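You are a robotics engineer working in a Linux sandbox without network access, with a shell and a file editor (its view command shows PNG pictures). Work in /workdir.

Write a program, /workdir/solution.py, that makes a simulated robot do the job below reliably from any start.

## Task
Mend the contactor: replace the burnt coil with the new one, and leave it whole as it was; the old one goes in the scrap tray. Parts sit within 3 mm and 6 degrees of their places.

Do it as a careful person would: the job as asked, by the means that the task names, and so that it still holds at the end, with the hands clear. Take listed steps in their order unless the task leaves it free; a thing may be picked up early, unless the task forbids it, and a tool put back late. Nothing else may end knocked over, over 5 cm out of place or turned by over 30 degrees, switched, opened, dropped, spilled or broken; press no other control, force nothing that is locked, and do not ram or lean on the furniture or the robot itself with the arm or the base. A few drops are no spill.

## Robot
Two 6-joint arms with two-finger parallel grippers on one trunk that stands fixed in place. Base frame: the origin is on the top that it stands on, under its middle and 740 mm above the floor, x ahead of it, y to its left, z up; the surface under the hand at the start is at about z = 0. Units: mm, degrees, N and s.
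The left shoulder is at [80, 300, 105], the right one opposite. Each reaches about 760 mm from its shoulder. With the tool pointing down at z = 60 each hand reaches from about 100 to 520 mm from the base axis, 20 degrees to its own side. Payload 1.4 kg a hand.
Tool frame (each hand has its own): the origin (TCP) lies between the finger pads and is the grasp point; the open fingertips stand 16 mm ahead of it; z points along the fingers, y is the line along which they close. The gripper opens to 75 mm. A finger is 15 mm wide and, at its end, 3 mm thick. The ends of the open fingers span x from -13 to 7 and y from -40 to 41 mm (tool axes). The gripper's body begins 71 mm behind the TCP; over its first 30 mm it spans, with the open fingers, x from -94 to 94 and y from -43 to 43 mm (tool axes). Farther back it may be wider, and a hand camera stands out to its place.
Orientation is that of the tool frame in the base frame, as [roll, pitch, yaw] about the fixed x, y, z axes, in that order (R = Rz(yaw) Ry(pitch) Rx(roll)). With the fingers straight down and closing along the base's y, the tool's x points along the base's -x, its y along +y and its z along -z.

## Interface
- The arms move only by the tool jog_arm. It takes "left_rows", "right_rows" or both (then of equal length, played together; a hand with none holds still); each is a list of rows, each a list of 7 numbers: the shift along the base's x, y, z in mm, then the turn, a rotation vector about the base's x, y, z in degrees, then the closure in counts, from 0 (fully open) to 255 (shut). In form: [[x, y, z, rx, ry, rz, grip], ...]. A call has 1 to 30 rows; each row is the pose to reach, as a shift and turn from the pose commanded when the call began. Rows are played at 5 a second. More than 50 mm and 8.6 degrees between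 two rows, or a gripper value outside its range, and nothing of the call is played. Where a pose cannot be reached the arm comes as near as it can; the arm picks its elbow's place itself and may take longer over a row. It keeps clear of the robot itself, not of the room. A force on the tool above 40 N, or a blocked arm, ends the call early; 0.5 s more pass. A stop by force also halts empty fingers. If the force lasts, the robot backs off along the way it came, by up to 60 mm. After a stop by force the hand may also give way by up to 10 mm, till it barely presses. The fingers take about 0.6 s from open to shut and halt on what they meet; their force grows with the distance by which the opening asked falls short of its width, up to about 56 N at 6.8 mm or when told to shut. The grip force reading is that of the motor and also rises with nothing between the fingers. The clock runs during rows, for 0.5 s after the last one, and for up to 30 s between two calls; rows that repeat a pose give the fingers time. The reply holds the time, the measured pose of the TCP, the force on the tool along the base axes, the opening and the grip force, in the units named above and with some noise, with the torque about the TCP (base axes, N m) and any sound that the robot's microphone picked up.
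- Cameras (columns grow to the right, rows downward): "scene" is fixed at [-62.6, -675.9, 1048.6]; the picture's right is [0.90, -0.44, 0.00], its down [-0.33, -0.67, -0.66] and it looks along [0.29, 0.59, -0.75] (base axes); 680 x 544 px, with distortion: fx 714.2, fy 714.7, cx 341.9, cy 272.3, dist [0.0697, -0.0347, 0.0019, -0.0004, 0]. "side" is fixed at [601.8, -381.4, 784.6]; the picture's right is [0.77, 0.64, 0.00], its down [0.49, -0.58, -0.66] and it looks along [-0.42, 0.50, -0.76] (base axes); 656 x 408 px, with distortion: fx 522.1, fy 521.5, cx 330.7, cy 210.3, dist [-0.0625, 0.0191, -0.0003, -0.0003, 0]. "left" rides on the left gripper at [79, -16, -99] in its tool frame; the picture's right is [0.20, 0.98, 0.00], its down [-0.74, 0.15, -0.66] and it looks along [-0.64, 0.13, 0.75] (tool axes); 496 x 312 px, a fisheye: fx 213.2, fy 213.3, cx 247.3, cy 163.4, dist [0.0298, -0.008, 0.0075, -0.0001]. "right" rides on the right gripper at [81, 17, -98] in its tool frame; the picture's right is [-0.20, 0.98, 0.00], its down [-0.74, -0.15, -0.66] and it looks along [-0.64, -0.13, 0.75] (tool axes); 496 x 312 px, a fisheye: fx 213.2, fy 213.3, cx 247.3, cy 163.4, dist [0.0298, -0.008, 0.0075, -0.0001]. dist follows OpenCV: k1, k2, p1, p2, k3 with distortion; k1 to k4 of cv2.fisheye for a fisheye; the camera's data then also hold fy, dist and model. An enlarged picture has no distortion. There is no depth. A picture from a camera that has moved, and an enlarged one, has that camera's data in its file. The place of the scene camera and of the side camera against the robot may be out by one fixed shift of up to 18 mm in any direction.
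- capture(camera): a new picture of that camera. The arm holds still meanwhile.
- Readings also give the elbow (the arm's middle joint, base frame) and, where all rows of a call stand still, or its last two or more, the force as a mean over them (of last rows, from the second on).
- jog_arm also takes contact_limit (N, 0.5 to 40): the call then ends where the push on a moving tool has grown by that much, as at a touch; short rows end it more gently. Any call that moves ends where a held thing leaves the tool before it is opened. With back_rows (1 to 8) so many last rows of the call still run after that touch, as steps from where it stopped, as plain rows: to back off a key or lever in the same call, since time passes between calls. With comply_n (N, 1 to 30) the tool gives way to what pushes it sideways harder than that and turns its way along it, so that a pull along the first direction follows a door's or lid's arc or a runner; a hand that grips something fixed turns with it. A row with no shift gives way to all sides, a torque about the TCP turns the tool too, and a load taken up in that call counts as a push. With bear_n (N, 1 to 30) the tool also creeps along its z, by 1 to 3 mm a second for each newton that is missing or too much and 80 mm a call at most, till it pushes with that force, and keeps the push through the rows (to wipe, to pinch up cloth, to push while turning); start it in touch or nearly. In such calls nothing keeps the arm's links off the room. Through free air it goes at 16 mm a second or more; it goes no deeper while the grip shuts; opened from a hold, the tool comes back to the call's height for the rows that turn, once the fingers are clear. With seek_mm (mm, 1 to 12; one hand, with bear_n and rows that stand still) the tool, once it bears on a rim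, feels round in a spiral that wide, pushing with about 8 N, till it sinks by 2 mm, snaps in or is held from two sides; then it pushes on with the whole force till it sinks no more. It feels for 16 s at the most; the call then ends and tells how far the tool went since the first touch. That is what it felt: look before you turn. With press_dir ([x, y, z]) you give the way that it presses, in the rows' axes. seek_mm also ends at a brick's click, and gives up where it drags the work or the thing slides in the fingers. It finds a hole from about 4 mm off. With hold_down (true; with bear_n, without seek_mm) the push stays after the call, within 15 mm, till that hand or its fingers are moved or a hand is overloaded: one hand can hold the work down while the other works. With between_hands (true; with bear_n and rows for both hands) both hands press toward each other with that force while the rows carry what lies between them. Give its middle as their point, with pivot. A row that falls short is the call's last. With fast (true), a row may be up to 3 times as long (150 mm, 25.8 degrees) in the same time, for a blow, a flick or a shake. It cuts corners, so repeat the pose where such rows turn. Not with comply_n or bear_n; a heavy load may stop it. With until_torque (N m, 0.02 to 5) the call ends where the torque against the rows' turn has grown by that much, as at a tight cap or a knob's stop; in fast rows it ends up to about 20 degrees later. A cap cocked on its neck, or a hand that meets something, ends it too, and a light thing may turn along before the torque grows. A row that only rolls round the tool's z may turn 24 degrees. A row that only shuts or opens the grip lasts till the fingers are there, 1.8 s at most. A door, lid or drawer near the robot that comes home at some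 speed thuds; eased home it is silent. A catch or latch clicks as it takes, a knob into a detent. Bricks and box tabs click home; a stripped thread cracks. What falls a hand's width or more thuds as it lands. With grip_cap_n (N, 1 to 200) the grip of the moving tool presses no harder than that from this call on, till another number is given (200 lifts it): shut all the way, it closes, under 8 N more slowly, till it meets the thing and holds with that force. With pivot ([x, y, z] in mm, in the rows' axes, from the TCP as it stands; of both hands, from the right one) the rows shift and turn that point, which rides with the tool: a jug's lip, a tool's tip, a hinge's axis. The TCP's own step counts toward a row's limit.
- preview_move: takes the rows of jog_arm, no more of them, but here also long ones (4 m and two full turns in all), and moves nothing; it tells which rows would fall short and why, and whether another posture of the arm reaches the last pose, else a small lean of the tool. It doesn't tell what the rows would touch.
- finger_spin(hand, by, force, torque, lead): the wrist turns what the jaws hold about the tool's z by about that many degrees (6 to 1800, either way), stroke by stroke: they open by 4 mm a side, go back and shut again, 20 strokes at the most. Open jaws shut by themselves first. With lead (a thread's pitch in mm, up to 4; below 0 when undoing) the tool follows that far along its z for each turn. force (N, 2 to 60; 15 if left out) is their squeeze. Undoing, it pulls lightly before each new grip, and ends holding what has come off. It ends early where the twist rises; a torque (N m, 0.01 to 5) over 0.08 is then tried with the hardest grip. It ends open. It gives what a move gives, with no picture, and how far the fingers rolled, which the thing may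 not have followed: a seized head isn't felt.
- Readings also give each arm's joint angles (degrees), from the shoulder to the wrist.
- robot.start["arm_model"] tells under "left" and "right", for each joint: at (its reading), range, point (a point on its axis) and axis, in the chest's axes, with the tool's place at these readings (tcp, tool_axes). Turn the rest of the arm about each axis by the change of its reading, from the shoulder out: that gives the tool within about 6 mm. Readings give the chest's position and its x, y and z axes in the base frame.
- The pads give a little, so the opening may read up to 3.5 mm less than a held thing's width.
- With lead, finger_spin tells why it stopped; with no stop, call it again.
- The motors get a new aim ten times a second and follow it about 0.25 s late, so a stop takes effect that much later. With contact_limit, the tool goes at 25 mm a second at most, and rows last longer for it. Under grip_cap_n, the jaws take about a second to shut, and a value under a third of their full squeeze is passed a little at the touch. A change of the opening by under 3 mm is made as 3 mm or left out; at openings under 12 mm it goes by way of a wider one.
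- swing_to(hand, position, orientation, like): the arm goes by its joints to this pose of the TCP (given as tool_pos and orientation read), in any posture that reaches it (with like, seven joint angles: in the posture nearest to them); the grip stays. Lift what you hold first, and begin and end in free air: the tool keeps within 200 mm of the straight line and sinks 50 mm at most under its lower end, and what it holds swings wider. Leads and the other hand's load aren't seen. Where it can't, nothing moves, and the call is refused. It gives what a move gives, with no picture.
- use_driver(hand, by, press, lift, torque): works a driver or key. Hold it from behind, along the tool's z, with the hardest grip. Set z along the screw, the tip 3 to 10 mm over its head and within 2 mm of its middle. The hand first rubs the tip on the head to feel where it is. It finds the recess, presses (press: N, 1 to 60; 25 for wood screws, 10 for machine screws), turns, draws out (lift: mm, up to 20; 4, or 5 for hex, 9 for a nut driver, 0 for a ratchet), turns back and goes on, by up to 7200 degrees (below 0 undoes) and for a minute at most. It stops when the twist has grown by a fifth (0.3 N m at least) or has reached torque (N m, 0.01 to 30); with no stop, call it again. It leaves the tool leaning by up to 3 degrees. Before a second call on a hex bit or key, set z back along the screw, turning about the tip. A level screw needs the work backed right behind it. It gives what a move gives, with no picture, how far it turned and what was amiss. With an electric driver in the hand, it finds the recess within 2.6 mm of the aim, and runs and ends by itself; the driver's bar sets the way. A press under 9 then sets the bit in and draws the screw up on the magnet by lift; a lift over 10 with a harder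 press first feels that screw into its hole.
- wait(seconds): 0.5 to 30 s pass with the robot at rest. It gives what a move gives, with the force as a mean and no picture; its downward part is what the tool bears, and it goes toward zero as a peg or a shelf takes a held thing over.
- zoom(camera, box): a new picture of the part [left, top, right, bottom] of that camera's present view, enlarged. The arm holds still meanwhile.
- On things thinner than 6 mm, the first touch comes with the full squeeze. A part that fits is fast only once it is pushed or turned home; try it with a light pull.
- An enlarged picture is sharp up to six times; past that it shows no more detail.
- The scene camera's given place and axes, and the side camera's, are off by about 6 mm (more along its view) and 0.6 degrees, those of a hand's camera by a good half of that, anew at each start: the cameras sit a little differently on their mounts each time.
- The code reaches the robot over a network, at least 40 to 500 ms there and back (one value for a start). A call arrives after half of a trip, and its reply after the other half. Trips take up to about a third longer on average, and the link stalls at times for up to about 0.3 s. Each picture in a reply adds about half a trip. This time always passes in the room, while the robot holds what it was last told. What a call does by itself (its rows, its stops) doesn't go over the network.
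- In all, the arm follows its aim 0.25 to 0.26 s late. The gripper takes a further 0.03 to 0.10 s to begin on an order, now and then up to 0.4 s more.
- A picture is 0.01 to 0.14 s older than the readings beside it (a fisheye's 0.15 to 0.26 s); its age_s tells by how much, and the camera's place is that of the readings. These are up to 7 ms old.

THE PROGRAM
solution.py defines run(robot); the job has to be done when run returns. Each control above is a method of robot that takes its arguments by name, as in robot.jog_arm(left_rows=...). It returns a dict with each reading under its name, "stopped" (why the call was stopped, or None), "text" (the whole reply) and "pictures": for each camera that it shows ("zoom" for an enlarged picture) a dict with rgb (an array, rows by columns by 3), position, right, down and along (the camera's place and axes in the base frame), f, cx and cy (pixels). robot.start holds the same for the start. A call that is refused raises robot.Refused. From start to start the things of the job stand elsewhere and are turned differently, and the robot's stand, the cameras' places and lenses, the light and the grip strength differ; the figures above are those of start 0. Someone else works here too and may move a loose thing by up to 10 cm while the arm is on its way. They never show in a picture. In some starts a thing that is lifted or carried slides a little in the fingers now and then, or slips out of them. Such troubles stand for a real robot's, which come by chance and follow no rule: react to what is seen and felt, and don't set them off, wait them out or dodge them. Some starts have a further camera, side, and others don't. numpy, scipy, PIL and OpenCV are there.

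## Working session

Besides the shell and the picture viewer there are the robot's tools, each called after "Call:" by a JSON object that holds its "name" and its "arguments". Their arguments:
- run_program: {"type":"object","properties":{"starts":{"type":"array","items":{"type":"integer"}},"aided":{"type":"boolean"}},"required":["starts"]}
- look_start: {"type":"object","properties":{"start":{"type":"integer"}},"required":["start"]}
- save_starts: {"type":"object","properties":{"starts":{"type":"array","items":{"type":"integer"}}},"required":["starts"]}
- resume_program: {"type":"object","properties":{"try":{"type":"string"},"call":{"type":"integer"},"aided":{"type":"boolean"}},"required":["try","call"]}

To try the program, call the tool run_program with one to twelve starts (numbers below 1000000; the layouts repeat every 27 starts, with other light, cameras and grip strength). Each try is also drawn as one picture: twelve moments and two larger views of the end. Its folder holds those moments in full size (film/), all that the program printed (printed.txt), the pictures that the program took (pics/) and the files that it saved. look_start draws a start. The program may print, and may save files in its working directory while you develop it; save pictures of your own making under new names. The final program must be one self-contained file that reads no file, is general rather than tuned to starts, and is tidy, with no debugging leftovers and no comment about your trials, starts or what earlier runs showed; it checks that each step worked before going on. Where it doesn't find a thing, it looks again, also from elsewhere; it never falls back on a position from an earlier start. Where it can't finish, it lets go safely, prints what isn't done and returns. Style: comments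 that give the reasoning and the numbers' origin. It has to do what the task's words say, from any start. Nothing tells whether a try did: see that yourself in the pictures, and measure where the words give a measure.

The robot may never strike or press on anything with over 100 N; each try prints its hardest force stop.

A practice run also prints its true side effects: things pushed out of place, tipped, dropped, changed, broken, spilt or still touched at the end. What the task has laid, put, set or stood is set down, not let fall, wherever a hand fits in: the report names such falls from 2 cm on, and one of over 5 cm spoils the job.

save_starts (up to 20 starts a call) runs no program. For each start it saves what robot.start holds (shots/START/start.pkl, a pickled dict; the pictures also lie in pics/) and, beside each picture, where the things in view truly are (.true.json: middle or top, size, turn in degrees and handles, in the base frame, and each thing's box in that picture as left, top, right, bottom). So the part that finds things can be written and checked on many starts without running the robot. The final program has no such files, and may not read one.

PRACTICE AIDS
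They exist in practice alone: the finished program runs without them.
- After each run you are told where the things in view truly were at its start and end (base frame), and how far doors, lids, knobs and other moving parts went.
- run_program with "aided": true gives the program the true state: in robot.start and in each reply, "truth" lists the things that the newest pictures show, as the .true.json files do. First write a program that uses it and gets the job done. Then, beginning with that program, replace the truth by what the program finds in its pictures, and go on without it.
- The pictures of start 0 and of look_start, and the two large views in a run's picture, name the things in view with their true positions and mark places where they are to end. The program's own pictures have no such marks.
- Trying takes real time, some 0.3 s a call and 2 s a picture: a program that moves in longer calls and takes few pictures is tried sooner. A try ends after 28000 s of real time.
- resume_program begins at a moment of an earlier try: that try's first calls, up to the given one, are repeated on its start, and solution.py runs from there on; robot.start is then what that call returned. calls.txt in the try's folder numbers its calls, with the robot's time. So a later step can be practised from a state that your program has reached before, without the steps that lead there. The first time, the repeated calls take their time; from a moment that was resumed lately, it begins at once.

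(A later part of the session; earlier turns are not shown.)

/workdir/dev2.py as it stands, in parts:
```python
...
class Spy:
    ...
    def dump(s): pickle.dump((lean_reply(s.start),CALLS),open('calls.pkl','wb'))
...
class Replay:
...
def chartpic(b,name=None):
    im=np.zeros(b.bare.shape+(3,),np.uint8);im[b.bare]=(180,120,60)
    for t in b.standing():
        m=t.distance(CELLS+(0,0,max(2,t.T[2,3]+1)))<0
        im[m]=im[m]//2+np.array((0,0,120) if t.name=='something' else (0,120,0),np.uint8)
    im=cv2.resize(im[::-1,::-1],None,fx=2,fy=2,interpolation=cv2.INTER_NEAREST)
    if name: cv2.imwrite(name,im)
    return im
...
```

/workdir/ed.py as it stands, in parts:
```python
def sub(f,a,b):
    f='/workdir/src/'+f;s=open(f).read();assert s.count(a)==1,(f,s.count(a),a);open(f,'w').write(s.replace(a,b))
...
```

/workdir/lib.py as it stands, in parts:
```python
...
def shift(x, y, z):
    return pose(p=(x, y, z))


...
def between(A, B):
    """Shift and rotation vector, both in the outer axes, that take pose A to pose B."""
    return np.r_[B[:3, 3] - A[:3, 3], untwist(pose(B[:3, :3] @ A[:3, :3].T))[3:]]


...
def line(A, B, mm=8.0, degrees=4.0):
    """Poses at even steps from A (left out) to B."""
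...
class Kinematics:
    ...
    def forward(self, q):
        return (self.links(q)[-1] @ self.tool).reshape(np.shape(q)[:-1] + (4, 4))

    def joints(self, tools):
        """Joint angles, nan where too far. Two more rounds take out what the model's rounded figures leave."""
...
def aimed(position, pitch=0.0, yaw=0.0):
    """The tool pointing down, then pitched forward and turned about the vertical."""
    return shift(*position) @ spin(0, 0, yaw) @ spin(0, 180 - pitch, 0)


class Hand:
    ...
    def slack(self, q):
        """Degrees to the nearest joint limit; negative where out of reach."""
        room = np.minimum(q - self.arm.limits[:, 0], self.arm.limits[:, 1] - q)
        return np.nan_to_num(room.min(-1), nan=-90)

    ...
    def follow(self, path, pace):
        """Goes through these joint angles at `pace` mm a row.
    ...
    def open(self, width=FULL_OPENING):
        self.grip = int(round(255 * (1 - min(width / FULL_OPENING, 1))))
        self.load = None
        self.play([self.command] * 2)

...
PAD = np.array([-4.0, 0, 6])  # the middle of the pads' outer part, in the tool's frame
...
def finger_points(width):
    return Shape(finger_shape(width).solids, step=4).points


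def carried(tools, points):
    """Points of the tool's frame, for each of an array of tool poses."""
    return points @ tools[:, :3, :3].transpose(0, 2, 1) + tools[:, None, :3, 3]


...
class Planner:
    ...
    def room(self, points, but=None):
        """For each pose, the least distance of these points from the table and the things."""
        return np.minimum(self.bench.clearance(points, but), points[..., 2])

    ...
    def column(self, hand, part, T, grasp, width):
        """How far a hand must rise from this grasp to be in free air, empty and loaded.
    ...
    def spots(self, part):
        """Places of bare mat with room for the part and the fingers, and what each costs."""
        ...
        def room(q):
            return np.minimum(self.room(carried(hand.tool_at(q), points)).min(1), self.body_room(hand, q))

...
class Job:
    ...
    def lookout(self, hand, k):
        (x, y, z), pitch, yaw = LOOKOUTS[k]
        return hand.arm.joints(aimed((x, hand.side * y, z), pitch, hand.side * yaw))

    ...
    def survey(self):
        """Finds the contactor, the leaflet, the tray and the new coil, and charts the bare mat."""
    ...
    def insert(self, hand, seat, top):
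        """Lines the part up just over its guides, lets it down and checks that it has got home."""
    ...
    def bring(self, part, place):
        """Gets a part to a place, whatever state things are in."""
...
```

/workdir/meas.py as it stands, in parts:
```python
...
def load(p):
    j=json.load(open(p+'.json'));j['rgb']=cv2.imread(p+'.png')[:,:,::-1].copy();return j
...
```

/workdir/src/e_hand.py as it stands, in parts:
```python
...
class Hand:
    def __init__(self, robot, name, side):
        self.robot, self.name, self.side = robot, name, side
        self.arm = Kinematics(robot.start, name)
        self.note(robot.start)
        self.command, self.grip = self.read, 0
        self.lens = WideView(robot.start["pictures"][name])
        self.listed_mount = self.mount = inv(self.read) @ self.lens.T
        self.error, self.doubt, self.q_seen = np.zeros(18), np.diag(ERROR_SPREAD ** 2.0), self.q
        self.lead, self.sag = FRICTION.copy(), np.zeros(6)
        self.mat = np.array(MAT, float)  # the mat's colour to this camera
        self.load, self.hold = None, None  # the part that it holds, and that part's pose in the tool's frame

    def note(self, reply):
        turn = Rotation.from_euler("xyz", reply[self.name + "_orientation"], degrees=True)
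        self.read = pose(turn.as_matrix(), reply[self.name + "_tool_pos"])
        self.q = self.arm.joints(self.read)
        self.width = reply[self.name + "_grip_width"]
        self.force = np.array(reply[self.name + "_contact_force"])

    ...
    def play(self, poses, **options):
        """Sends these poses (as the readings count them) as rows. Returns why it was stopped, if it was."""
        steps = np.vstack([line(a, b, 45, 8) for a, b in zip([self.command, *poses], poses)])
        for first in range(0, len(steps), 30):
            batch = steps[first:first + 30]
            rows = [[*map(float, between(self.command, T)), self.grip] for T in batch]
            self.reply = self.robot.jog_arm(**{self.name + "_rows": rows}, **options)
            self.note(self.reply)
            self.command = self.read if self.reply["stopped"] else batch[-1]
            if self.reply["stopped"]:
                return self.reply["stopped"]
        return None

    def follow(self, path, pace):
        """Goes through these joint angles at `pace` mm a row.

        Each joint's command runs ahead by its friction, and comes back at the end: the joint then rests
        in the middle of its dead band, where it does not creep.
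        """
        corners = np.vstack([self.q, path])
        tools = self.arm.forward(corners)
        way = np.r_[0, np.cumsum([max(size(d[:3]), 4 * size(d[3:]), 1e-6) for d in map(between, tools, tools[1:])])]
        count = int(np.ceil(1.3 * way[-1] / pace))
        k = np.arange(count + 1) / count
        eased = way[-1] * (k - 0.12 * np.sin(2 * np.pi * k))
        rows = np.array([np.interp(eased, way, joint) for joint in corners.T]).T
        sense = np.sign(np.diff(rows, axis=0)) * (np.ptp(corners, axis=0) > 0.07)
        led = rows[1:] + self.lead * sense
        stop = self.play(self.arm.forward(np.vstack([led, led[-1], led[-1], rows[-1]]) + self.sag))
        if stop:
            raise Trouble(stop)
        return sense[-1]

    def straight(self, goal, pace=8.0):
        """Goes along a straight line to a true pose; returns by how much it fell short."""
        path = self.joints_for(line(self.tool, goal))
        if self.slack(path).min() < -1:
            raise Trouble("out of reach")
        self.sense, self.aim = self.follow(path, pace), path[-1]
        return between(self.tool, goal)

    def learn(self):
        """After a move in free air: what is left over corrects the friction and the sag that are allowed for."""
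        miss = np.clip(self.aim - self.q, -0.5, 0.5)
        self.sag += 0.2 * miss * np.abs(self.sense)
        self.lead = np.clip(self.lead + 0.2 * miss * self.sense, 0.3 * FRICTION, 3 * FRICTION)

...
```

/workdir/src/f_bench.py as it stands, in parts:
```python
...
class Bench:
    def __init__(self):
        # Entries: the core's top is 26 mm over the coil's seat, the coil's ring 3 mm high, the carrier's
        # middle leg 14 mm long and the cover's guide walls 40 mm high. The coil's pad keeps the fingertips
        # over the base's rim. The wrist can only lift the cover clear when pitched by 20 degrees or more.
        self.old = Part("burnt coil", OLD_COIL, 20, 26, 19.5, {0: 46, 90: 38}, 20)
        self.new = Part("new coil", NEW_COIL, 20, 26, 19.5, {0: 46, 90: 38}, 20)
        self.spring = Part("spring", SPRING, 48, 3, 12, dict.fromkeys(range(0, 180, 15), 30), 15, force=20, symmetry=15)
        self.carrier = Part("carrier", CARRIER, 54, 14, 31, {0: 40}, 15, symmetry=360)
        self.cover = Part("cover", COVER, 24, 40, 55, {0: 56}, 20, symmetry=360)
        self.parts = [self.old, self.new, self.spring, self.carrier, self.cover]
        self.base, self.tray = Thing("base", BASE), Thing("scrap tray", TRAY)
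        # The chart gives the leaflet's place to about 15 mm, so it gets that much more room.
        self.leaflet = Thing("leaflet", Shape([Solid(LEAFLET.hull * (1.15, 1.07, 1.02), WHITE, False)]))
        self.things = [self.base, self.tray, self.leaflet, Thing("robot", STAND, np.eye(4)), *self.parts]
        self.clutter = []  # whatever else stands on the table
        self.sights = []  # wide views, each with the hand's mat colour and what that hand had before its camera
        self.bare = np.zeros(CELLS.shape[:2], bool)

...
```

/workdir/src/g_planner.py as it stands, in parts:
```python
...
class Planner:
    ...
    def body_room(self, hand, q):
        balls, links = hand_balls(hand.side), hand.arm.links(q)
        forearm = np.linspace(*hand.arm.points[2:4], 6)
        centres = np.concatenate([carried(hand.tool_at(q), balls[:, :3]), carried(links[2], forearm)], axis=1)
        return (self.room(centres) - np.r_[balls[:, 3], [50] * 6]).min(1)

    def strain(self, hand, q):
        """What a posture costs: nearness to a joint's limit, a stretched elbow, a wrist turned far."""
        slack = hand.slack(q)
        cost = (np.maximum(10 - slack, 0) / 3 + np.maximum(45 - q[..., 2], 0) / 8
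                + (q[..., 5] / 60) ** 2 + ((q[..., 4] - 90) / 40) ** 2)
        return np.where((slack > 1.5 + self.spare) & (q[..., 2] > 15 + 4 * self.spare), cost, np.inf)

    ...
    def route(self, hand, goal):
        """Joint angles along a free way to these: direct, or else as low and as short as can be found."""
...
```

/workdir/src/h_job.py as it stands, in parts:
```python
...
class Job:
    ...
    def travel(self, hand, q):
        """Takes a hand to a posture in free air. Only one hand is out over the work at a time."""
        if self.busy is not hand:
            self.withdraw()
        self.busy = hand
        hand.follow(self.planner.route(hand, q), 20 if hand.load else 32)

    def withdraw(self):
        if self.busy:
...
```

```bash
cd /workdir && ls runs/013_start0 && grep -n "" runs/013_start0/log.txt | sed -n 30,80p | cut -c1-200; python3 -c "
import pickle
s,c=pickle.load(open('runs/013_start0/calls.pkl','rb'))
for i in range(50,56):
    n,k,r=c[i]
    print(i+1,n,r['text'][:900]);print()
"
```

```text
calls.pkl
calls.txt
film
film.png
log.txt
pics
printed.txt
solution.py
30:[31]     fit TRAY q=0.90 n=449 f=552 d=[-2.4 -1.8 -0.9 -0.1  1.   9.8]
31:[31]     fit TRAY q=0.92 n=449 f=552 d=[-4.4 -4.1 -1.1 -0.2  1.  24.7]
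32:[31]     fit TRAY q=0.85 n=449 f=552 d=[ -5.5  -3.   -0.4   0.2   0.9 -20. ]
33:[32]     fit TRAY q=0.94 n=451 f=602 d=[-2.8 -0.4 -1.7  0.2  0.5  0.2]
34:[32] > find new coil t=36.9
35:[33]     fit NEW_COIL q=0.96 n=535 f=1238 d=[ 2.3 -1.9  2.8  0.2  0.2  2.1]
36:[33]     fit NEW_COIL q=0.96 n=534 f=1238 d=[ -2.1   1.3   2.9  -0.3  -0.2 -12.9]
37:[33]     fit NEW_COIL q=0.96 n=535 f=1238 d=[ 4.5 -1.   2.8  0.2  0.2 17.1]
38:[33]     fit NEW_COIL q=0.43 n=528 f=1238 d=[-0.   1.3  2.7 -0.5 -0.2  2.7]
39:[34]     fit NEW_COIL q=0.95 n=530 f=1850 d=[-1.  -0.4  2.7  0.   0.4 -0. ]
40:[34] > bring cover table t=36.9
41:[34] > take cover table t=36.9
42:[34]   taking left q=[ 44.   7. 106.  55. 104.  43.] grasp=[ -6.   0.  59.   0. -20.   0.] w=56
43:[34]   in seat cover True [0. 0. 0. 0. 0. 0.]
44:[34]   route left n=42 top=166
45:[37]     fit BASE q=0.97 n=448 f=512 d=[ 0.2  1.  -1.6  0.1 -0.4 -0.1]
46:[37]     fit COVER q=0.99 n=590 f=512 d=[-0.3  0.1  0.5 -0.1  0.2  0.1]
47:[37]     gap 0.40 -0.48
48:[38]   straight l to [314.5  89.3 143.8] short [-0.6  0.4  0.2  0.  -0.1 -0. ] F [ 1.6 -1.4 -0.3] w 75.0
49:[39]   straight l to [314.5  89.3  84.8] short [-1.1  1.  -0.7  0.4  0.2 -0.3] F [-0.6 -0.4 -0.5] w 75.0
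50:[39] > steer left     cover  t=50.7
51:[40]     fit BASE q=0.99 n=547 f=370 d=[ 0.4 -0.6 -0.1  0.  -0.1 -0. ]
52:[40]     fit COVER q=0.97 n=602 f=370 d=[-0.3  0.1  0.1 -0.1  0.3  0.2]
53:[40]     gap 1.66 2.04
54:[41]   straight l to [314.6  89.4  83.9] short [ 0.5 -1.6  0.3 -0.1 -0.3  0.1] F [-0.2  0.1 -1. ] w 75.0
55:[42]     fit BASE q=0.99 n=582 f=369 d=[-0.1 -0.3  0.1  0.  -0.1 -0. ]
56:[42]     fit COVER q=0.96 n=602 f=369 d=[-0.  -0.   0.   0.   0.1 -0.1]
57:[42]     gap 2.01 -0.21
58:[43]   straight l to [314.6  89.4  83.9] short [-0.2  0.3  0.4  0.3 -0.  -0.2] F [ 1.  -0.9  0.3] w 75.0
59:[44]     fit BASE q=0.99 n=590 f=367 d=[-0.5 -0.4 -0.1  0.  -0.  -0.1]
60:[44]     fit COVER q=0.97 n=602 f=367 d=[ 0. -0.  0. -0. -0. -0.]
61:[44]     gap 0.77 0.03
62:[45]   shut w 55.7
63:[46]   straight l to [315.6  89.7  90.6] short [-0.2 -0.3  6.9 -0.  -0.1  0. ] F [-1.   1.5 -5.8] w 55.7
64:[49] !! jog_arm None ['heard: pop']
65:[50]   straight l to [315.6  89.7 178.6] short [ 1.5 -2.3  5.5 -0.9 -1.   0. ] F [-1.1  0.8 -3.2] w 55.7
66:[51]     fit COVER q=0.74 n=602 f=383 d=[ 0.7  0.3 -0.6 -0.2 -0.2  0.2]
67:[51]     fit BASE q=0.99 n=593 f=383 d=[-0.6  0.9  0.3 -0.1  0.1  0.1]
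68:[51] > put left table t=66.7
69:[51]   leaving table [262. 340.   0.   0.   0.   0.] q=[ -8. -28. 141.  49.  89.  -7.] hold=[ -5.4  -0.2  59.6  -0.  -19.8   0.1]
70:[51]   route left n=58 top=175
71:[53]     fit COVER q=0.88 n=591 f=530 d=[ 0.1  0.  -0.1 -0.  -0.  -0. ]
72:[53] > set_down left  t=72.2
73:[54]   straight l to [256.5 339.8  65.7] short [ -1.5  -0.3 -21.9  -0.1  -0.4  -0.3] F [-0.8  0.5  0. ] w 55.7
74:[55]   straight l to [256.5 339.8  83.5] short [ -0.1   0.1 -15.8  -0.1  -0.7   0. ] F [ 0.9  0.2 -1.2] w 55.7
75:[56]   straight l to [256.5 339.8  95.2] short [ -0.1  -0.3 -15.6  -0.   -0.5  -0.2] F [-2.  -1.2 -3.9] w 55.7
76:[56] !! TROUBLE in set_down: the cover does not stand on the table
77:[56] > recover  t=76.9
78:[58]   straight l to [256.6 339.4 124.7] short [ -0.4   0.1 -15.    0.1  -0.6   0. ] F [-1.6  0.8 -2.5] w 55.7
79:[58] > put left table t=79.1
80:[58]   leaving table [262. 340.   0.   0.   0.   0.] q=[ -8. -28. 141.  49.  89.  -7.] hold=[ -5.5  -0.2  59.7  -0.  -19.8   0.1]
51 zoom 1.80 times; it has an f, cx and cy of its own

52 jog_arm time: 72.2
left_tool_pos: [233.7, 326.4, 82.6]
left_orientation: [179.0, 17.3, -178.7]
left_contact_force: [1.2, 1.4, 0.9]
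left_ft_torque: [-0.04, 0.08, -0.04]
left_grip_width: 55.7
left_grip_force: 56.0
left_joint angles: [-7.9, -28.5, 0.0, 135.0, 56.3, 89.1, -6.3]
left_elbow: [-45.1, 285.1, 337.1]
left hand out of reach, approached as far as the arm can: row 21 (row 21: the arm would meet the robot's body; short by 5.0 mm and 0.0 degrees)
right_tool_pos: [218.4, -300.8, 165.1]
right_orientation: [-179.9, 0.1, -154.9]
right_contact_force: [0.4, -0.4, -1.0]
right_ft_torque: [0.01, 0.02, 0.02]
right_grip_width: 11.5
right_grip_force: 0.1
right_joint angles: [5.2, -15.3, 0.0, 108.6, 86.6, 90.1, -19.9]
right_elbow: [10.9, -304.3, 360.0]
left joints allow a turn about the tool's z of: [120.0, -140.0]
chest position: [-0.0, 0.2, 104.9]
chest axes: [[1.0, 0.0, 0.0], [0.0, 1.0, 0.0], [0.0, 0.0,

53 zoom 2.49 times; it has an f, cx and cy of its own

54 jog_arm time: 73.6
left_tool_pos: [235.1, 326.7, 82.3]
left_orientation: [179.0, 17.3, -178.6]
left_contact_force: [-0.8, 0.5, 0.0]
left_ft_torque: [-0.03, 0.04, -0.01]
left_grip_width: 55.7
left_grip_force: 56.1
left_joint angles: [-8.0, -28.2, 0.0, 134.9, 55.9, 89.0, -6.3]
left_elbow: [-44.1, 284.9, 338.0]
left hand out of reach, approached as far as the arm can: row 3 (row 3: the arm would meet the robot's body; short by 7.0 mm and 0.0 degrees)
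right_tool_pos: [218.4, -300.8, 165.1]
right_orientation: [-179.9, 0.1, -154.9]
right_contact_force: [-0.5, 0.0, -0.1]
right_ft_torque: [-0.01, 0.02, -0.03]
right_grip_width: 11.5
right_grip_force: 0.1
right_joint angles: [5.2, -15.3, 0.0, 108.6, 86.6, 90.1, -19.9]
right_elbow: [10.9, -304.3, 360.0]
left joints allow a turn about the tool's z of: [120.0, -140.0]
chest position: [-0.0, 0.2, 104.9]
chest axes: [[1.0, 0.0, 0.0], [0.0, 1.0, 0.0], [0.0, 0.0

55 jog_arm time: 75.3
left_tool_pos: [233.8, 326.4, 94.1]
left_orientation: [179.0, 17.0, -178.9]
left_contact_force: [0.9, 0.2, -1.2]
left_ft_torque: [0.0, 0.0, -0.04]
left_grip_width: 55.7
left_grip_force: 55.5
left_joint angles: [-8.0, -28.2, 0.0, 132.2, 59.0, 89.0, -6.6]
left_elbow: [-44.1, 284.9, 338.0]
right_tool_pos: [218.4, -300.8, 165.1]
right_orientation: [-179.9, 0.1, -154.9]
right_contact_force: [-0.5, 0.7, -0.1]
right_ft_torque: [-0.01, 0.04, 0.03]
right_grip_width: 11.5
right_grip_force: 0.0
right_joint angles: [5.2, -15.3, 0.0, 108.6, 86.6, 90.1, -19.9]
right_elbow: [10.9, -304.3, 360.0]
left joints allow a turn about the tool's z of: [120.0, -140.0]
chest position: [-0.0, 0.2, 104.9]
chest axes: [[1.0, 0.0, 0.0], [0.0, 1.0, 0.0], [0.0, 0.0, 1.0]]

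56 jog_arm time: 76.9
left_tool_pos: [233.9, 326.7, 105.6]
left_orientation: [179.1, 17.2, -178.7]
left_contact_force: [-2.0, -1.2, -3.9]
left_ft_torque: [0.03, -0.02, -0.01]
left_grip_width: 55.7
left_grip_force: 56.1
left_joint angles: [-8.2, -28.3, 0.0, 129.6, 61.5, 88.8, -6.6]
left_elbow: [-44.1, 284.9, 338.0]
right_tool_pos: [218.4, -300.8, 165.1]
right_orientation: [-179.9, 0.1, -154.9]
right_contact_force: [-1.5, 0.8, 0.3]
right_ft_torque: [0.04, 0.0, -0.05]
right_grip_width: 11.5
right_grip_force: 0.1
right_joint angles: [5.2, -15.3, 0.0, 108.6, 86.6, 90.1, -19.9]
right_elbow: [10.9, -304.3, 360.0]
left joints allow a turn about the tool's z of: [120.0, -140.0]
chest position: [-0.0, 0.2, 104.9]
chest axes: [[1.0, 0.0, 0.0], [0.0, 1.0, 0.0], [0.0, 0.0, 1.0]]
```

```bash
cd /workdir && cp solution.py v/springphoto.py && cat > solution.py <<'E'
import sys;sys.path.insert(0,'/workdir')
from dev2 import *
def run(robot):
    j=Job(robot);out=[]
    print(robot.start['arm_model']['left']['range'])
    for h in j.hands:
        h.follow(h.arm.joints(line(h.read,h.arm.forward(j.lookout(h,0)))),32)
    h=j.hands[0];rng=np.random.default_rng(0)
    while len(out)<500:
        T=aimed((rng.uniform(100,420),rng.uniform(-200,480),rng.choice([15,25,60,100,160])),rng.uniform(-20,40),rng.uniform(-100,100))
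        q=h.arm.joints(T)
        if h.slack(q)<2 or (q[2]<115 and T[1,3]>0 and rng.random()<.7): continue
        r=robot.preview_move(left_rows=[[*map(float,between(h.command,T)),0]])
        out.append((T,q,r['text']))
    pickle.dump(out,open('prev.pkl','wb'))
E
```

```text
(no output)
```

Call:
{"name": "run_program", "arguments": {"starts": [0]}}

```text
start 0: the program ran to its end; ended at 66 s after 502 calls; force stops 0; side effects: none; picture: runs/014_start0/film.png
truly, at the start (base frame, mm): new coil middle [371.0, 173.0, 16.0], turned 78.0 degrees; contactor cover middle [300.0, 80.0, 69.0], turned -90.0 degrees; scrap tray top [285.0, -127.0, 3.0], turned -109.0 degrees; scrap tray middle [285.0, -127.0, 18.0], turned -109.0 degrees; leaflet middle [567.0, 107.0, 133.0], turned -88.0 degrees; green coil middle [150.0, -380.0, 25.0], turned 9.0 degrees
truly, at the end (base frame, mm): new coil middle [371.0, 173.0, 16.0], turned 78.0 degrees; contactor cover middle [300.0, 80.0, 69.0], turned -90.0 degrees; scrap tray top [285.0, -127.0, 3.0], turned -109.0 degrees; green coil middle [150.0, -380.0, 25.0], turned 9.0 degrees; scrap tray middle [285.0, -127.0, 18.0], turned -109.0 degrees; leaflet middle [567.0, 107.0, 133.0], turned -88.0 degrees
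[[-148.0, 173.0], [-88.0, 118.0], [0.0, 0.0], [2.0, 175.0], [-88.0, 88.0], [2.0, 178.0], [-118.0, 118.0]]
```

```bash
cd /workdir && cat > t16.py <<'E'
from dev2 import *
import re,collections
o=pickle.load(open('runs/014_start0/prev.pkl','rb'))
c=collections.Counter(re.sub(r'[-\d.]+','#',t) for _,_,t in o)
for k,v in c.most_common(8): print(v,k[:400])
bad=[(T,q,t) for T,q,t in o if 'short' in t and 'body' in t]
good=np.array([np.r_[T[:3,3],q] for T,q,t in o if not('body' in t)])
B=np.array([np.r_[T[:3,3],q] for T,q,t in bad])
print(len(good),len(B))
for lo in range(100,175,5):
    print(lo,((good[:,5]>=lo)&(good[:,5]<lo+5)).sum(),((B[:,5]>=lo)&(B[:,5]<lo+5)).sum())
print(B[np.argsort(B[:,5])][:25].round())
E
python3 t16.py
```

```text
420 every row is in reach
42 left hand would fall short: row # (row #: the arm would meet the robot's body; short by # mm and # degrees; no clear posture reaches the last pose from here; it does with the tool turned by [#, #, #] degrees about the base axes)
24 left hand would fall short: row # (row #: the arm would meet the robot's body; short by # mm and # degrees; no clear posture reaches the last pose from here)
7 left hand would fall short: row # (row #: the arm would meet the robot's body; short by # mm and # degrees; another posture of the arm reaches the last pose)
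7 left hand would fall short: row # (row #: the arm would meet the other arm; short by # mm and # degrees; no clear posture reaches the last pose from here; it does with the tool turned by [#, #, #] degrees about the base axes)
427 73
100 22 1
105 17 0
110 12 0
115 43 1
120 48 0
125 32 2
130 48 4
135 25 8
140 20 13
145 15 13
150 6 15
155 2 10
160 0 5
165 0 0
170 0 0
[[ 111. -148.   25.   87.   38.   75.   59.  114.   73.]
 [ 130.  -35.  100.   85.    6.  104.   54.  117.   59.]
 [ 163.   58.   60.   81.    4.  117.   67.  126.  104.]
 [ 137.  255.  100.   48.  -14.  129.   84.   95.  -15.]
 [ 123.  373.  100.  -46.  -20.  129.   81.   91.   -5.]
 [ 153.   69.   15.   81.    1.  130.   51.  125.   95.]
 [ 127.  247.  100.   44.  -36.  134.   79.   89.  -14.]
 [ 111.  353.  100.  -41.  -36.  135.   81.   90.   -8.]
 [ 145.  345.   60.  -24.  -11.  135.   73.   91.   -4.]
 [ 161.  321.  100.   -9.  -41.  135.   77.   80.  -50.]
 [ 126.  184.   25.   69.   -4.  136.   61.   93.  -14.]
 [ 130.  325.  100.  -29.  -43.  136.   81.   93.   31.]
 [ 127.  388.  100.  -72.  -43.  137.   80.   63.  -76.]
 [ 110.  212.  100.   80.  -45.  137.   82.  116.   76.]
 [ 101.  320.  100.  -29.  -49.  138.   85.   91.    7.]
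 [ 107.  360.  100.  -58.  -53.  138.   80.   77.  -41.]
 [ 121.  206.   25.   63.   -6.  139.   62.   92.   -7.]
 [ 107.  190.  100.   59.  -52.  140.   67.   78.  -25.]
 [ 101.  209.  100.   67.  -57.  140.   71.   91.    3.]
 [ 159.  455.   15.  -58.  -13.  141.   43.   91.    5.]
 [ 214.  366.   25.  -22.  -18.  142.   48.   88.  -11.]
 [ 139.  306.   60.  -32.  -24.  142.   74.   84.   27.]
 [ 174.  309.   60.  -17.  -34.  142.   77.   67. -102.]
 [ 135.  104.   25.   69.  -18.  142.   37.   89.   -3.]
 [ 163.  350.   60.  -33.  -36.  143.   69.   98.   64.]]
```

```bash
cd /workdir && cat ed.py build.py && cat >> t16.py <<'E'
rad=lambda A:np.hypot(A[:,0]-80,A[:,1]-300)
for e,r in ((128,0),(132,130),(136,150),(140,160),(145,170),(150,180)):
    print(e,r,((good[:,5]<e)&(rad(good)>r)).sum(),((B[:,5]<e)&(rad(B)>r)).sum())
print(np.c_[B,rad(B)][rad(B)>140].round())
E
python3 t16.py | tail -32
```

```text
def sub(f,a,b):
    f='/workdir/src/'+f;s=open(f).read();assert s.count(a)==1,(f,s.count(a),a);open(f,'w').write(s.replace(a,b))
def cut(f,a,b,new):
    """replaces from marker a up to marker b"""
    f='/workdir/src/'+f;s=open(f).read();assert s.count(a)==1,(f,s.count(a),a);i=s.index(a);j=s.index(b,i+1) if b else len(s);open(f,'w').write(s[:i]+new+s[j:])
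import glob,sys
txt=''.join(open(f).read() for f in sorted(glob.glob('/workdir/src/*.py')))
open('/workdir/lib.py','w').write(txt)
if len(sys.argv)>1: open('/workdir/solution.py','w').write(txt.rstrip()+'\n')
 [ 107.  190.  100.   59.  -52.  140.   67.   78.  -25.]
 [ 101.  209.  100.   67.  -57.  140.   71.   91.    3.]
 [ 159.  455.   15.  -58.  -13.  141.   43.   91.    5.]
 [ 214.  366.   25.  -22.  -18.  142.   48.   88.  -11.]
 [ 139.  306.   60.  -32.  -24.  142.   74.   84.   27.]
 [ 174.  309.   60.  -17.  -34.  142.   77.   67. -102.]
 [ 135.  104.   25.   69.  -18.  142.   37.   89.   -3.]
 [ 163.  350.   60.  -33.  -36.  143.   69.   98.   64.]]
128 0 300 3
132 130 330 4
136 150 344 4
140 160 349 4
145 170 345 7
150 180 338 5
[[ 236.  222.   25.   32.  -42.  158.   29.  104.   19.  175.]
 [ 153.   69.   15.   81.    1.  130.   51.  125.   95.  242.]
 [ 159.  455.   15.  -58.  -13.  141.   43.   91.    5.  174.]
 [ 162.  443.   15.  -51.  -41.  159.   32.   97.   12.  165.]
 [ 130.  -35.  100.   85.    6.  104.   54.  117.   59.  339.]
 [ 212.  434.   15.  -34.  -35.  158.   24.  105.   22.  188.]
 [ 214.  366.   25.  -22.  -18.  142.   48.   88.  -11.  150.]
 [ 240.  368.   25.  -21.  -21.  144.   40.   86.  -12.  174.]
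 [ 236.  248.   15.   17.  -17.  143.   41.   90.   -0.  164.]
 [ 145.  459.   60.  -57.  -43.  149.   43.  100.   15.  172.]
 [ 163.   58.   60.   81.    4.  117.   67.  126.  104.  256.]
 [ 283.  324.   15.   -0.  -33.  159.   15.  101.   14.  204.]
 [ 221.  324.   15.  -20.  -46.  160.   37.   71.  -31.  143.]
 [ 133.  140.   60.   64.  -36.  145.   47.   87.   -7.  168.]
 [ 231.  405.   60.  -33.  -44.  152.   34.   87.   -4.  184.]
 [ 241.  397.   15.  -34.  -28.  153.   28.   77.  -23.  188.]
 [ 111. -148.   25.   87.   38.   75.   59.  114.   73.  449.]
 [ 135.  104.   25.   69.  -18.  142.   37.   89.   -3.  203.]]
```

```bash
cd /workdir && cat > e1.py <<'E'
from ed import *
sub('g_planner.py','''        """What a posture costs: nearness to a joint's limit, a stretched elbow, a wrist turned far."""
        slack = hand.slack(q)
        cost = (np.maximum(10 - slack, 0) / 3 + np.maximum(45 - q[..., 2], 0) / 8
                + (q[..., 5] / 60) ** 2 + ((q[..., 4] - 90) / 40) ** 2)
        return np.where((slack > 1.5 + self.spare) & (q[..., 2] > 15 + 4 * self.spare), cost, np.inf)''',
'''        """What a posture costs: nearness to a joint's limit, a stretched or folded elbow, a wrist turned far."""
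        slack, elbow = hand.slack(q), q[..., 2]
        cost = (np.maximum(10 - slack, 0) / 3 + np.maximum(45 - elbow, 0) / 8 + np.maximum(elbow - 115, 0) / 5
                + (q[..., 5] / 60) ** 2 + ((q[..., 4] - 90) / 40) ** 2)
        return np.where((slack > 1.5 + self.spare) & (elbow > 15 + 4 * self.spare), cost, np.inf)''')
sub('e_hand.py','''        self.note(robot.start)
        self.command''','''        self.arm.limits[2, 1] = 131  # folded further, the hand can meet its own upper arm (preview_move tells so)
        self.note(robot.start)
        self.command''')
sub('e_hand.py','''            self.command = self.read if self.reply["stopped"] else batch[-1]
            if self.reply["stopped"]:
                return self.reply["stopped"]
''','''            stop = self.reply["stopped"] or ("out of reach" if "out of reach" in self.reply["text"] else None)
            self.command = self.read if stop else batch[-1]
            if stop:
                return stop
''')
sub('e_hand.py','''        miss = np.clip(self.aim - self.q, -0.5, 0.5)
        self.sag += 0.2 * miss * np.abs(self.sense)
''','''        miss = np.clip(self.aim - self.q, -0.5, 0.5)
        self.sag += 0.2 * miss * np.abs(self.sense) + 0.8 * (self.aim - self.q - miss)  # more than that is no chance
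''')
sub('e_hand.py','''        self.sense, self.aim = self.follow(path, pace), path[-1]
''','''        self.follow(path, pace)
''')
sub('e_hand.py','''        return sense[-1]
''','''        self.sense, self.aim = sense[-1], rows[-1]
''')
sub('h_job.py','''        hand.follow(self.planner.route(hand, q), 20 if hand.load else 32)
''','''        hand.follow(self.planner.route(hand, q), 20 if hand.load else 32)
        hand.learn()
''')
E
python3 e1.py && python3 build.py && cp v/springphoto.py solution.py && cat > t17.py <<'E'
from dev2 import *
o=pickle.load(open('runs/014_start0/prev.pkl','rb'))
j=Job(Replay('runs/013_start0'));h=j.hands[0]
q=np.array([q for T,q,t in o]);bad=np.array(['body' in t for T,q,t in o])
r=j.planner.body_room(h,q);ok=h.slack(q)>1.5
print(np.sort(r[ok&bad]).round(), np.sort(r[ok&~bad])[:20].round())
E
python3 t17.py
```

```text
[-43. -24. -14.  26.  27.] [-26. -20. -13.  -9.  -7.  -6.   1.   2.   6.   7.  10.  10.  11.  11.  15.  15.  16.  16.  18.  20.]
```

Call:
{"name": "run_program", "arguments": {"starts": [0]}}

```text
start 0: the program ran to its end; ended at 207 s after 96 calls; force stops 0; side effects: none; picture: runs/015_start0/film.png
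truly, at the start (base frame, mm): new coil middle [371.0, 173.0, 16.0], turned 78.0 degrees; contactor cover middle [300.0, 80.0, 69.0], turned -90.0 degrees; scrap tray top [285.0, -127.0, 3.0], turned -109.0 degrees; scrap tray middle [285.0, -127.0, 18.0], turned -109.0 degrees; leaflet middle [567.0, 107.0, 133.0], turned -88.0 degrees; green coil middle [150.0, -380.0, 25.0], turned 9.0 degrees
truly, at the end (base frame, mm): new coil middle [371.0, 173.0, 16.0], turned 78.0 degrees; return spring middle [300.0, 80.0, 58.0], turned -90.0 degrees; contact carrier middle [128.0, -77.0, 25.0], turned -179.0 degrees; contactor cover middle [330.0, 470.0, 45.0], turned -60.0 degrees; burnt coil middle [300.0, 80.0, 36.0], turned -90.0 degrees; scrap tray top [285.0, -127.0, 3.0], turned -109.0 degrees; green coil middle [150.0, -380.0, 25.0], turned 9.0 degrees; scrap tray middle [285.0, -127.0, 18.0], turned -109.0 degrees
spring: no hand can get at the spring; trying again
spring: no hand can get at the spring; trying again
spring: no hand can get at the spring; trying again
spring: no hand can get at the spring; trying again
spring: no hand can get at the spring; trying again
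spring: no hand can get at the spring; trying again
spring: no hand can get at the spring; trying again
spring: no hand can get at the spring; trying again
spring: no hand can get at the spring; trying again
spring: no hand can get at the spring; trying again
spring: no hand can get at the spring; trying again
spring: no hand can get at the spring; trying again
spring: no hand can get at the spring; trying again
spring: no hand can get at the spring; trying again
spring: no hand can get at the spring; trying again
spring: no hand can get at the spring; trying again
TROUBLE the spring could not be brought to the table
```

View /workdir/runs/015_start0/film.png

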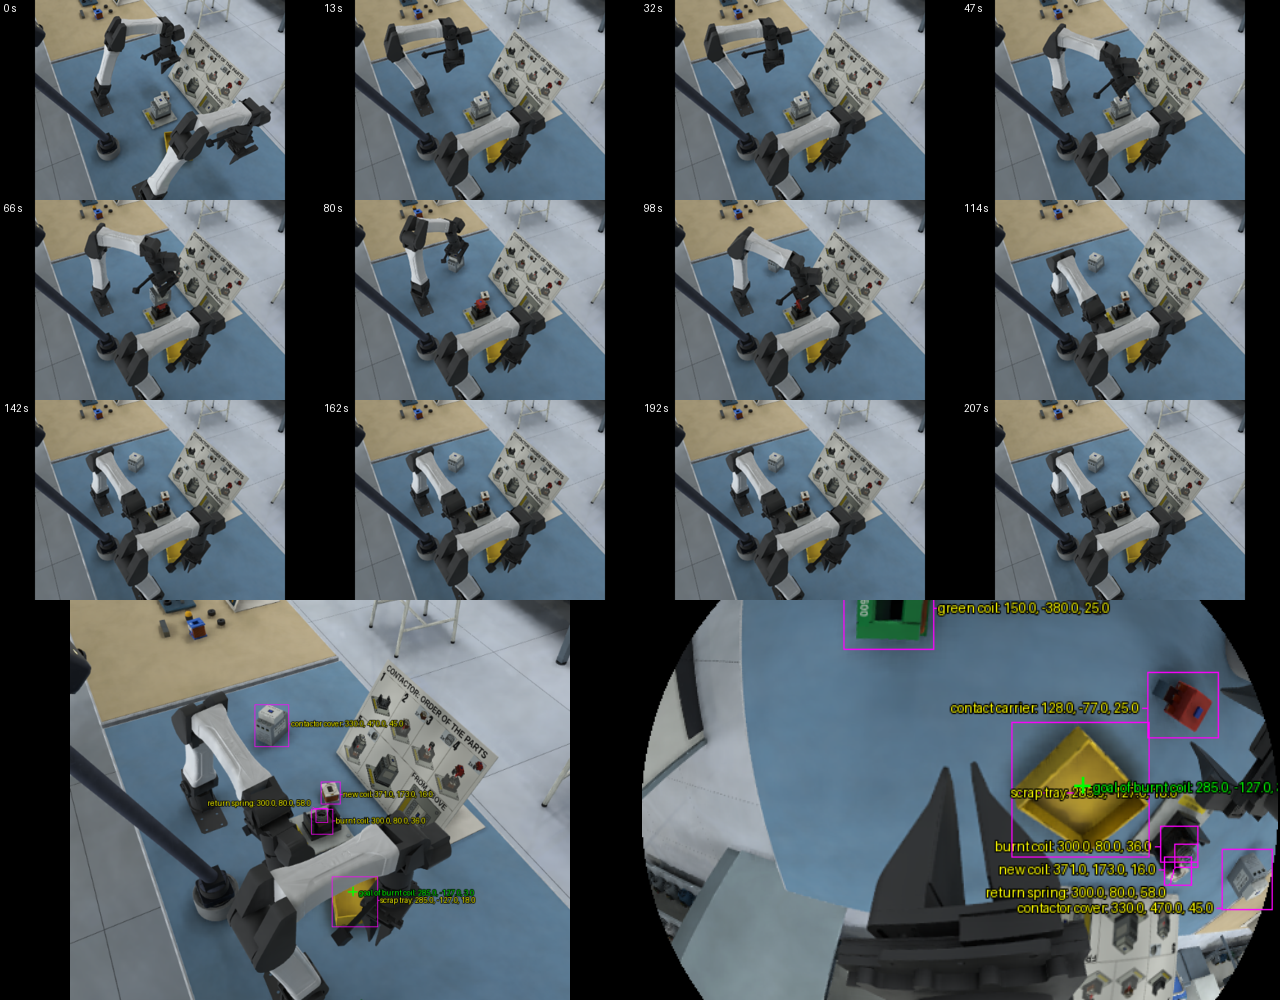

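```bash
cd /workdir && sed -n 68,150p runs/015_start0/log.txt | cut -c1-170
```

```text
[54]   straight l to [352.3 480.5  58.4] short [-0.3  0.5 -4.  -0.  -0.   0. ] F [-1.2 -1.1  1.2] w 55.7
[57]   straight l to [352.1 479.6 122.5] short [ 1.4  0.5  1.4  0.2 -0.2 -0.3] F [-1.2  0.4 -0.8] w 74.5
[58]     fit COVER q=0.99 n=590 f=639 d=[ 0.   0.6  0.1  0.   0.1 -0.2]
[58] > bring carrier table t=87.0
[58] > take carrier table t=87.0
[58]   taking left q=[ 42.  10. 101.  60. 101.  42.] grasp=[ -5.   0.  36.   0. -15.   0.] w=40
[58]   in seat carrier True [0. 0. 0. 0. 0. 0.]
[58]   route left n=49 top=135
[61]     fit BASE q=0.96 n=907 f=536 d=[ 0.  -0.1 -0.4  0.   0.  -0.1]
[61]     fit CARRIER q=0.76 n=328 f=536 d=[ 0.2  0.1 -0.5  0.1  0.8  0.3]
[61]     gap 0.44 0.47
[62]   straight l to [316.6  88.6 134.4] short [ 0.9 -0.1 -1.2  0.1  0.1 -0.2] F [-1.4  1.  -0.7] w 59.6
[63]   straight l to [316.6  88.6  90.4] short [-0.8  1.6 -1.5  0.5  0.5  0.2] F [0.3 0.3 0.5] w 59.6
[63] > steer left     carrier  t=98.4
[64]     fit BASE q=0.98 n=913 f=423 d=[0.2 0.6 0.1 0.  0.  0.2]
[64]     fit CARRIER q=0.70 n=346 f=423 d=[-0.1 -0.1  0.3 -0.1 -0.1 -0.1]
[64]     gap 2.83 2.46
[65]   straight l to [316.4  88.6  89.7] short [ 0.6  1.2 -1.2  0.1  0.2  0.2] F [ 2.8 -1.8  1. ] w 59.6
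[66]     fit BASE q=0.99 n=952 f=420 d=[ 0.2 -0.6 -0.1 -0.  -0.  -0. ]
[66]     fit CARRIER q=0.73 n=344 f=420 d=[-0.  -0.  -0.   0.1 -0.  -0.1]
[66]     gap 0.89 1.40
[67]   shut w 39.5
[68]   straight l to [315.8  88.3  97.9] short [ 0.3 -0.6  1.  -0.2 -0.2  0.1] F [ 0.6 -0.6 -0.9] w 39.5
[69]   straight l to [315.8  88.3 120.9] short [ 1.  -0.3  2.1 -0.4 -0.4  0.1] F [ 1.1 -2.2 -1.1] w 39.5
[70]     fit CARRIER q=0.59 n=364 f=428 d=[ 0.  -0.6 -0.3 -0.4 -0.  -0.3]
[70]     fit BASE q=0.98 n=998 f=428 d=[-0.3 -0.2  0.2 -0.   0.  -0.1]
[70] > put left table t=106.9
[70]   leaving table [142. -68.   0.  -0.  -0. -90.] q=[ 79.  22.  97.  47.  88. -10.] hold=[ -6.    0.1  37.3   0.3 -15.    0.3]
[70]   route left n=47 top=119
[72]     fit CARRIER q=0.56 n=364 f=927 d=[ 0.   0.3  0.1  0.5 -0.2  0. ]
[72] > set_down left  t=114.3
[73]   straight l to [142.1 -62.1  43.2] short [ 0.5 -0.9  2.2 -0.4 -0.   0.1] F [-0.4  0.8 -1.2] w 39.5
[74]   straight l to [142.1 -62.1  36.9] short [-0.3  1.2 -0.2  0.3 -0.  -0. ] F [-0.5  2.4 -2.1] w 39.5
[75]   straight l to [142.1 -62.1  33.2] short [-0.4  1.2 -3.9  0.4 -0.  -0. ] F [0.1 0.  0.7] w 39.5
[76]   straight l to [142.1 -62.1  33.1] short [-0.5  1.  -3.9  0.4  0.1 -0. ] F [-0.1 -0.2 -1.9] w 39.5
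[79]   straight l to [142.1 -63.2  82.1] short [ 0.3 -0.5  2.4 -0.5 -0.2  0. ] F [-0.1  0.  -1. ] w 59.6
[80]     fit CARRIER q=0.63 n=345 f=1020 d=[-1.8 -0.3  1.  -0.   0.1  0.6]
[80] > bring spring table t=126.4
[80] > take spring table t=126.4
[80] !! TROUBLE in taking: no hand can get at the spring
[80] > recover  t=126.4
[81] > take spring table t=131.6
[81] !! TROUBLE in taking: no hand can get at the spring
[81] > recover  t=131.6
[82] > take spring table t=136.7
[82] !! TROUBLE in taking: no hand can get at the spring
[82] > recover  t=136.7
[83] > take spring table t=141.7
[83] !! TROUBLE in taking: no hand can get at the spring
[83] > recover  t=141.7
[84] > take spring table t=146.6
[84] !! TROUBLE in taking: no hand can get at the spring
[84] > recover  t=146.6
[85] > take spring table t=151.8
[85] !! TROUBLE in taking: no hand can get at the spring
[85] > recover  t=151.8
[86] > take spring table t=157.1
[86] !! TROUBLE in taking: no hand can get at the spring
[86] > recover  t=157.1
[87] > take spring table t=162.1
[87] !! TROUBLE in taking: no hand can get at the spring
[87] > recover  t=162.1
[88] > take spring table t=167.2
[88] !! TROUBLE in taking: no hand can get at the spring
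[88] > recover  t=167.2
[89] > take spring table t=172.1
[89] !! TROUBLE in taking: no hand can get at the spring
[89] > recover  t=172.1
[90] > take spring table t=176.8
[90] !! TROUBLE in taking: no hand can get at the spring
[90] > recover  t=176.8
[91] > take spring table t=181.7
[91] !! TROUBLE in taking: no hand can get at the spring
[91] > recover  t=181.7
[92] > take spring table t=186.7
[92] !! TROUBLE in taking: no hand can get at the spring
[92] > recover  t=186.7
[93] > take spring table t=191.6
[93] !! TROUBLE in taking: no hand can get at the spring
[93] > recover  t=191.6
[94] > take spring table t=196.7
[94] !! TROUBLE in taking: no hand can get at the spring
[94] > recover  t=196.7
```

```bash
cd /workdir && cat > t18.py <<'E'
from dev2 import *
j=Job(Replay('runs/015_start0',80));b=j.bench
try:
    j.survey();chartpic(b,'v/a.png')
    for p in (b.cover,b.carrier,b.spring): j.bring(p,'table')
except End: pass
h=j.hands[0];P=j.planner
for pad in (12,14,15,16,17):
  for turn in (0,30,90):
    for tilt in (0,15):
        g=aimed((0,0,pad),tilt,turn)@shift(*-PAD);T=(b.spring.T@g)[None]
        print(pad,turn,tilt,[P.room(carried(T,finger_points(w)),b.spring).min().round(1) for w in (50,44,30)],P.column(h,b.spring,b.spring.T,g,30))
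pts,c=P.spots(b.cover)
print(np.c_[pts,c][np.argsort(c)][:12].round(1))
E
python3 t18.py
```

```text
spring: no hand can get at the spring; trying again
12 0 0 [np.float64(2.8), np.float64(1.2), np.float64(-1.0)] None
12 0 15 [np.float64(2.0), np.float64(0.0), np.float64(-2.9)] None
12 30 0 [np.float64(0.8), np.float64(0.0), np.float64(-1.0)] None
12 30 15 [np.float64(-0.5), np.float64(-1.2), np.float64(-2.9)] None
12 90 0 [np.float64(0.2), np.float64(1.5), np.float64(-1.0)] None
12 90 15 [np.float64(0.3), np.float64(0.3), np.float64(-2.4)] None
14 0 0 [np.float64(4.5), np.float64(2.9), np.float64(1.0)] None
14 0 15 [np.float64(3.3), np.float64(1.7), np.float64(-0.9)] None
14 30 0 [np.float64(2.5), np.float64(1.9), np.float64(1.0)] None
14 30 15 [np.float64(1.4), np.float64(0.7), np.float64(-0.9)] None
14 90 0 [np.float64(0.7), np.float64(1.5), np.float64(1.0)] None
14 90 15 [np.float64(0.8), np.float64(1.6), np.float64(-0.9)] None
15 0 0 [np.float64(5.3), np.float64(3.7), np.float64(2.0)] [np.int64(30), np.int64(25)]
15 0 15 [np.float64(4.1), np.float64(2.6), np.float64(0.1)] None
15 30 0 [np.float64(3.0), np.float64(2.9), np.float64(2.0)] [np.int64(30), np.int64(25)]
15 30 15 [np.float64(2.4), np.float64(1.7), np.float64(0.1)] None
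15 90 0 [np.float64(0.8), np.float64(1.7), np.float64(2.0)] None
15 90 15 [np.float64(1.4), np.float64(1.6), np.float64(0.1)] None
16 0 0 [np.float64(6.1), np.float64(4.6), np.float64(3.0)] [np.int64(30), np.int64(25)]
16 0 15 [np.float64(5.0), np.float64(3.4), np.float64(1.1)] [np.int64(30), np.int64(25)]
16 30 0 [np.float64(3.7), np.float64(3.9), np.float64(3.0)] [np.int64(30), np.int64(25)]
16 30 15 [np.float64(3.4), np.float64(2.6), np.float64(1.1)] [np.int64(30), np.int64(25)]
16 90 0 [np.float64(0.8), np.float64(1.7), np.float64(3.0)] None
16 90 15 [np.float64(1.6), np.float64(1.6), np.float64(1.1)] None
17 0 0 [np.float64(7.0), np.float64(5.4), np.float64(4.0)] [np.int64(30), np.int64(25)]
17 0 15 [np.float64(5.8), np.float64(4.3), np.float64(2.1)] [np.int64(30), np.int64(25)]
17 30 0 [np.float64(4.4), np.float64(4.9), np.float64(4.0)] [np.int64(30), np.int64(25)]
17 30 15 [np.float64(4.3), np.float64(3.6), np.float64(2.1)] [np.int64(30), np.int64(25)]
17 90 0 [np.float64(0.9), np.float64(1.7), np.float64(4.0)] None
17 90 15 [np.float64(1.7), np.float64(1.7), np.float64(2.1)] None
[[262.  316.    0.    4.2]
 [262.  340.    0.    4.3]
 [262.  292.    0.    4.4]
 [262.  364.    0.    4.7]
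 [334.  364.    0.    4.8]
 [238.  292.    0.    4.9]
 [310.  388.    0.    5. ]
 [286.  388.    0.    5. ]
 [310.  364.    0.    5.1]
 [262.  388.    0.    5.1]
 [334.  388.    0.    5.3]
 [238.  316.    0.    5.3]]
```

View /workdir/v/a.png

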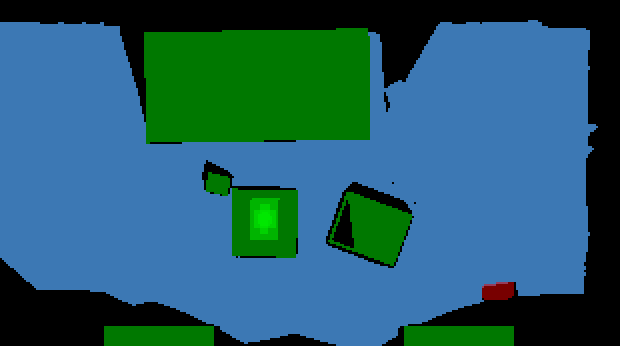

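```bash
cd /workdir && cat > e1.py <<'E'
from ed import *
sub('f_bench.py','SPRING, 48, 3, 12,','SPRING, 48, 3, 16,')
E
python3 e1.py && python3 build.py && sed -i 's/    finally: spy.dump()/    finally: spy.dump();print([h.error.round(1) for h in j.hands])/' solution.py
```

```text
(no output)
```

Call:
{"name": "run_program", "arguments": {"starts": [0]}}

```text
start 0: the program ran to its end; ended at 198 s after 128 calls; force stops 0; side effects: none; picture: runs/016_start0/film.png
truly, at the start (base frame, mm): new coil middle [371.0, 173.0, 16.0], turned 78.0 degrees; contactor cover middle [300.0, 80.0, 69.0], turned -90.0 degrees; scrap tray top [285.0, -127.0, 3.0], turned -109.0 degrees; scrap tray middle [285.0, -127.0, 18.0], turned -109.0 degrees; leaflet middle [567.0, 107.0, 133.0], turned -88.0 degrees; green coil middle [150.0, -380.0, 25.0], turned 9.0 degrees
truly, at the end (base frame, mm): new coil middle [371.0, 173.0, 16.0], turned 78.0 degrees; return spring middle [333.0, 305.0, 10.0], turned -59.0 degrees; contact carrier middle [128.0, -75.0, 25.0], turned -179.0 degrees; contactor cover middle [331.0, 471.0, 45.0], turned -59.0 degrees; burnt coil middle [299.0, 80.0, 36.0], turned -90.0 degrees; scrap tray top [285.0, -127.0, 3.0], turned -109.0 degrees; green coil middle [150.0, -380.0, 25.0], turned 9.0 degrees; scrap tray middle [285.0, -127.0, 18.0], turned -109.0 degrees; leaflet middle [567.0, 107.0, 133.0], turned -88.0 degrees
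[array([ 4.7, 16. ,  0.3,  0.1, -0.6, -1.3, -0.7,  0.8, -0.6, -2.1, -1.1, -0.1,  0.1, -0.6,  0.7,  0.1,  0.3,  0.4]), array([ 4.1, -2.6,  2.5,  0. ,  0.6,  2.1, -1.9,  0.5,  0.3,  1.3, -0.1, -0.1, -4.7,  3.1, -0.4,  1.8, -0.5, -1.8])]
```

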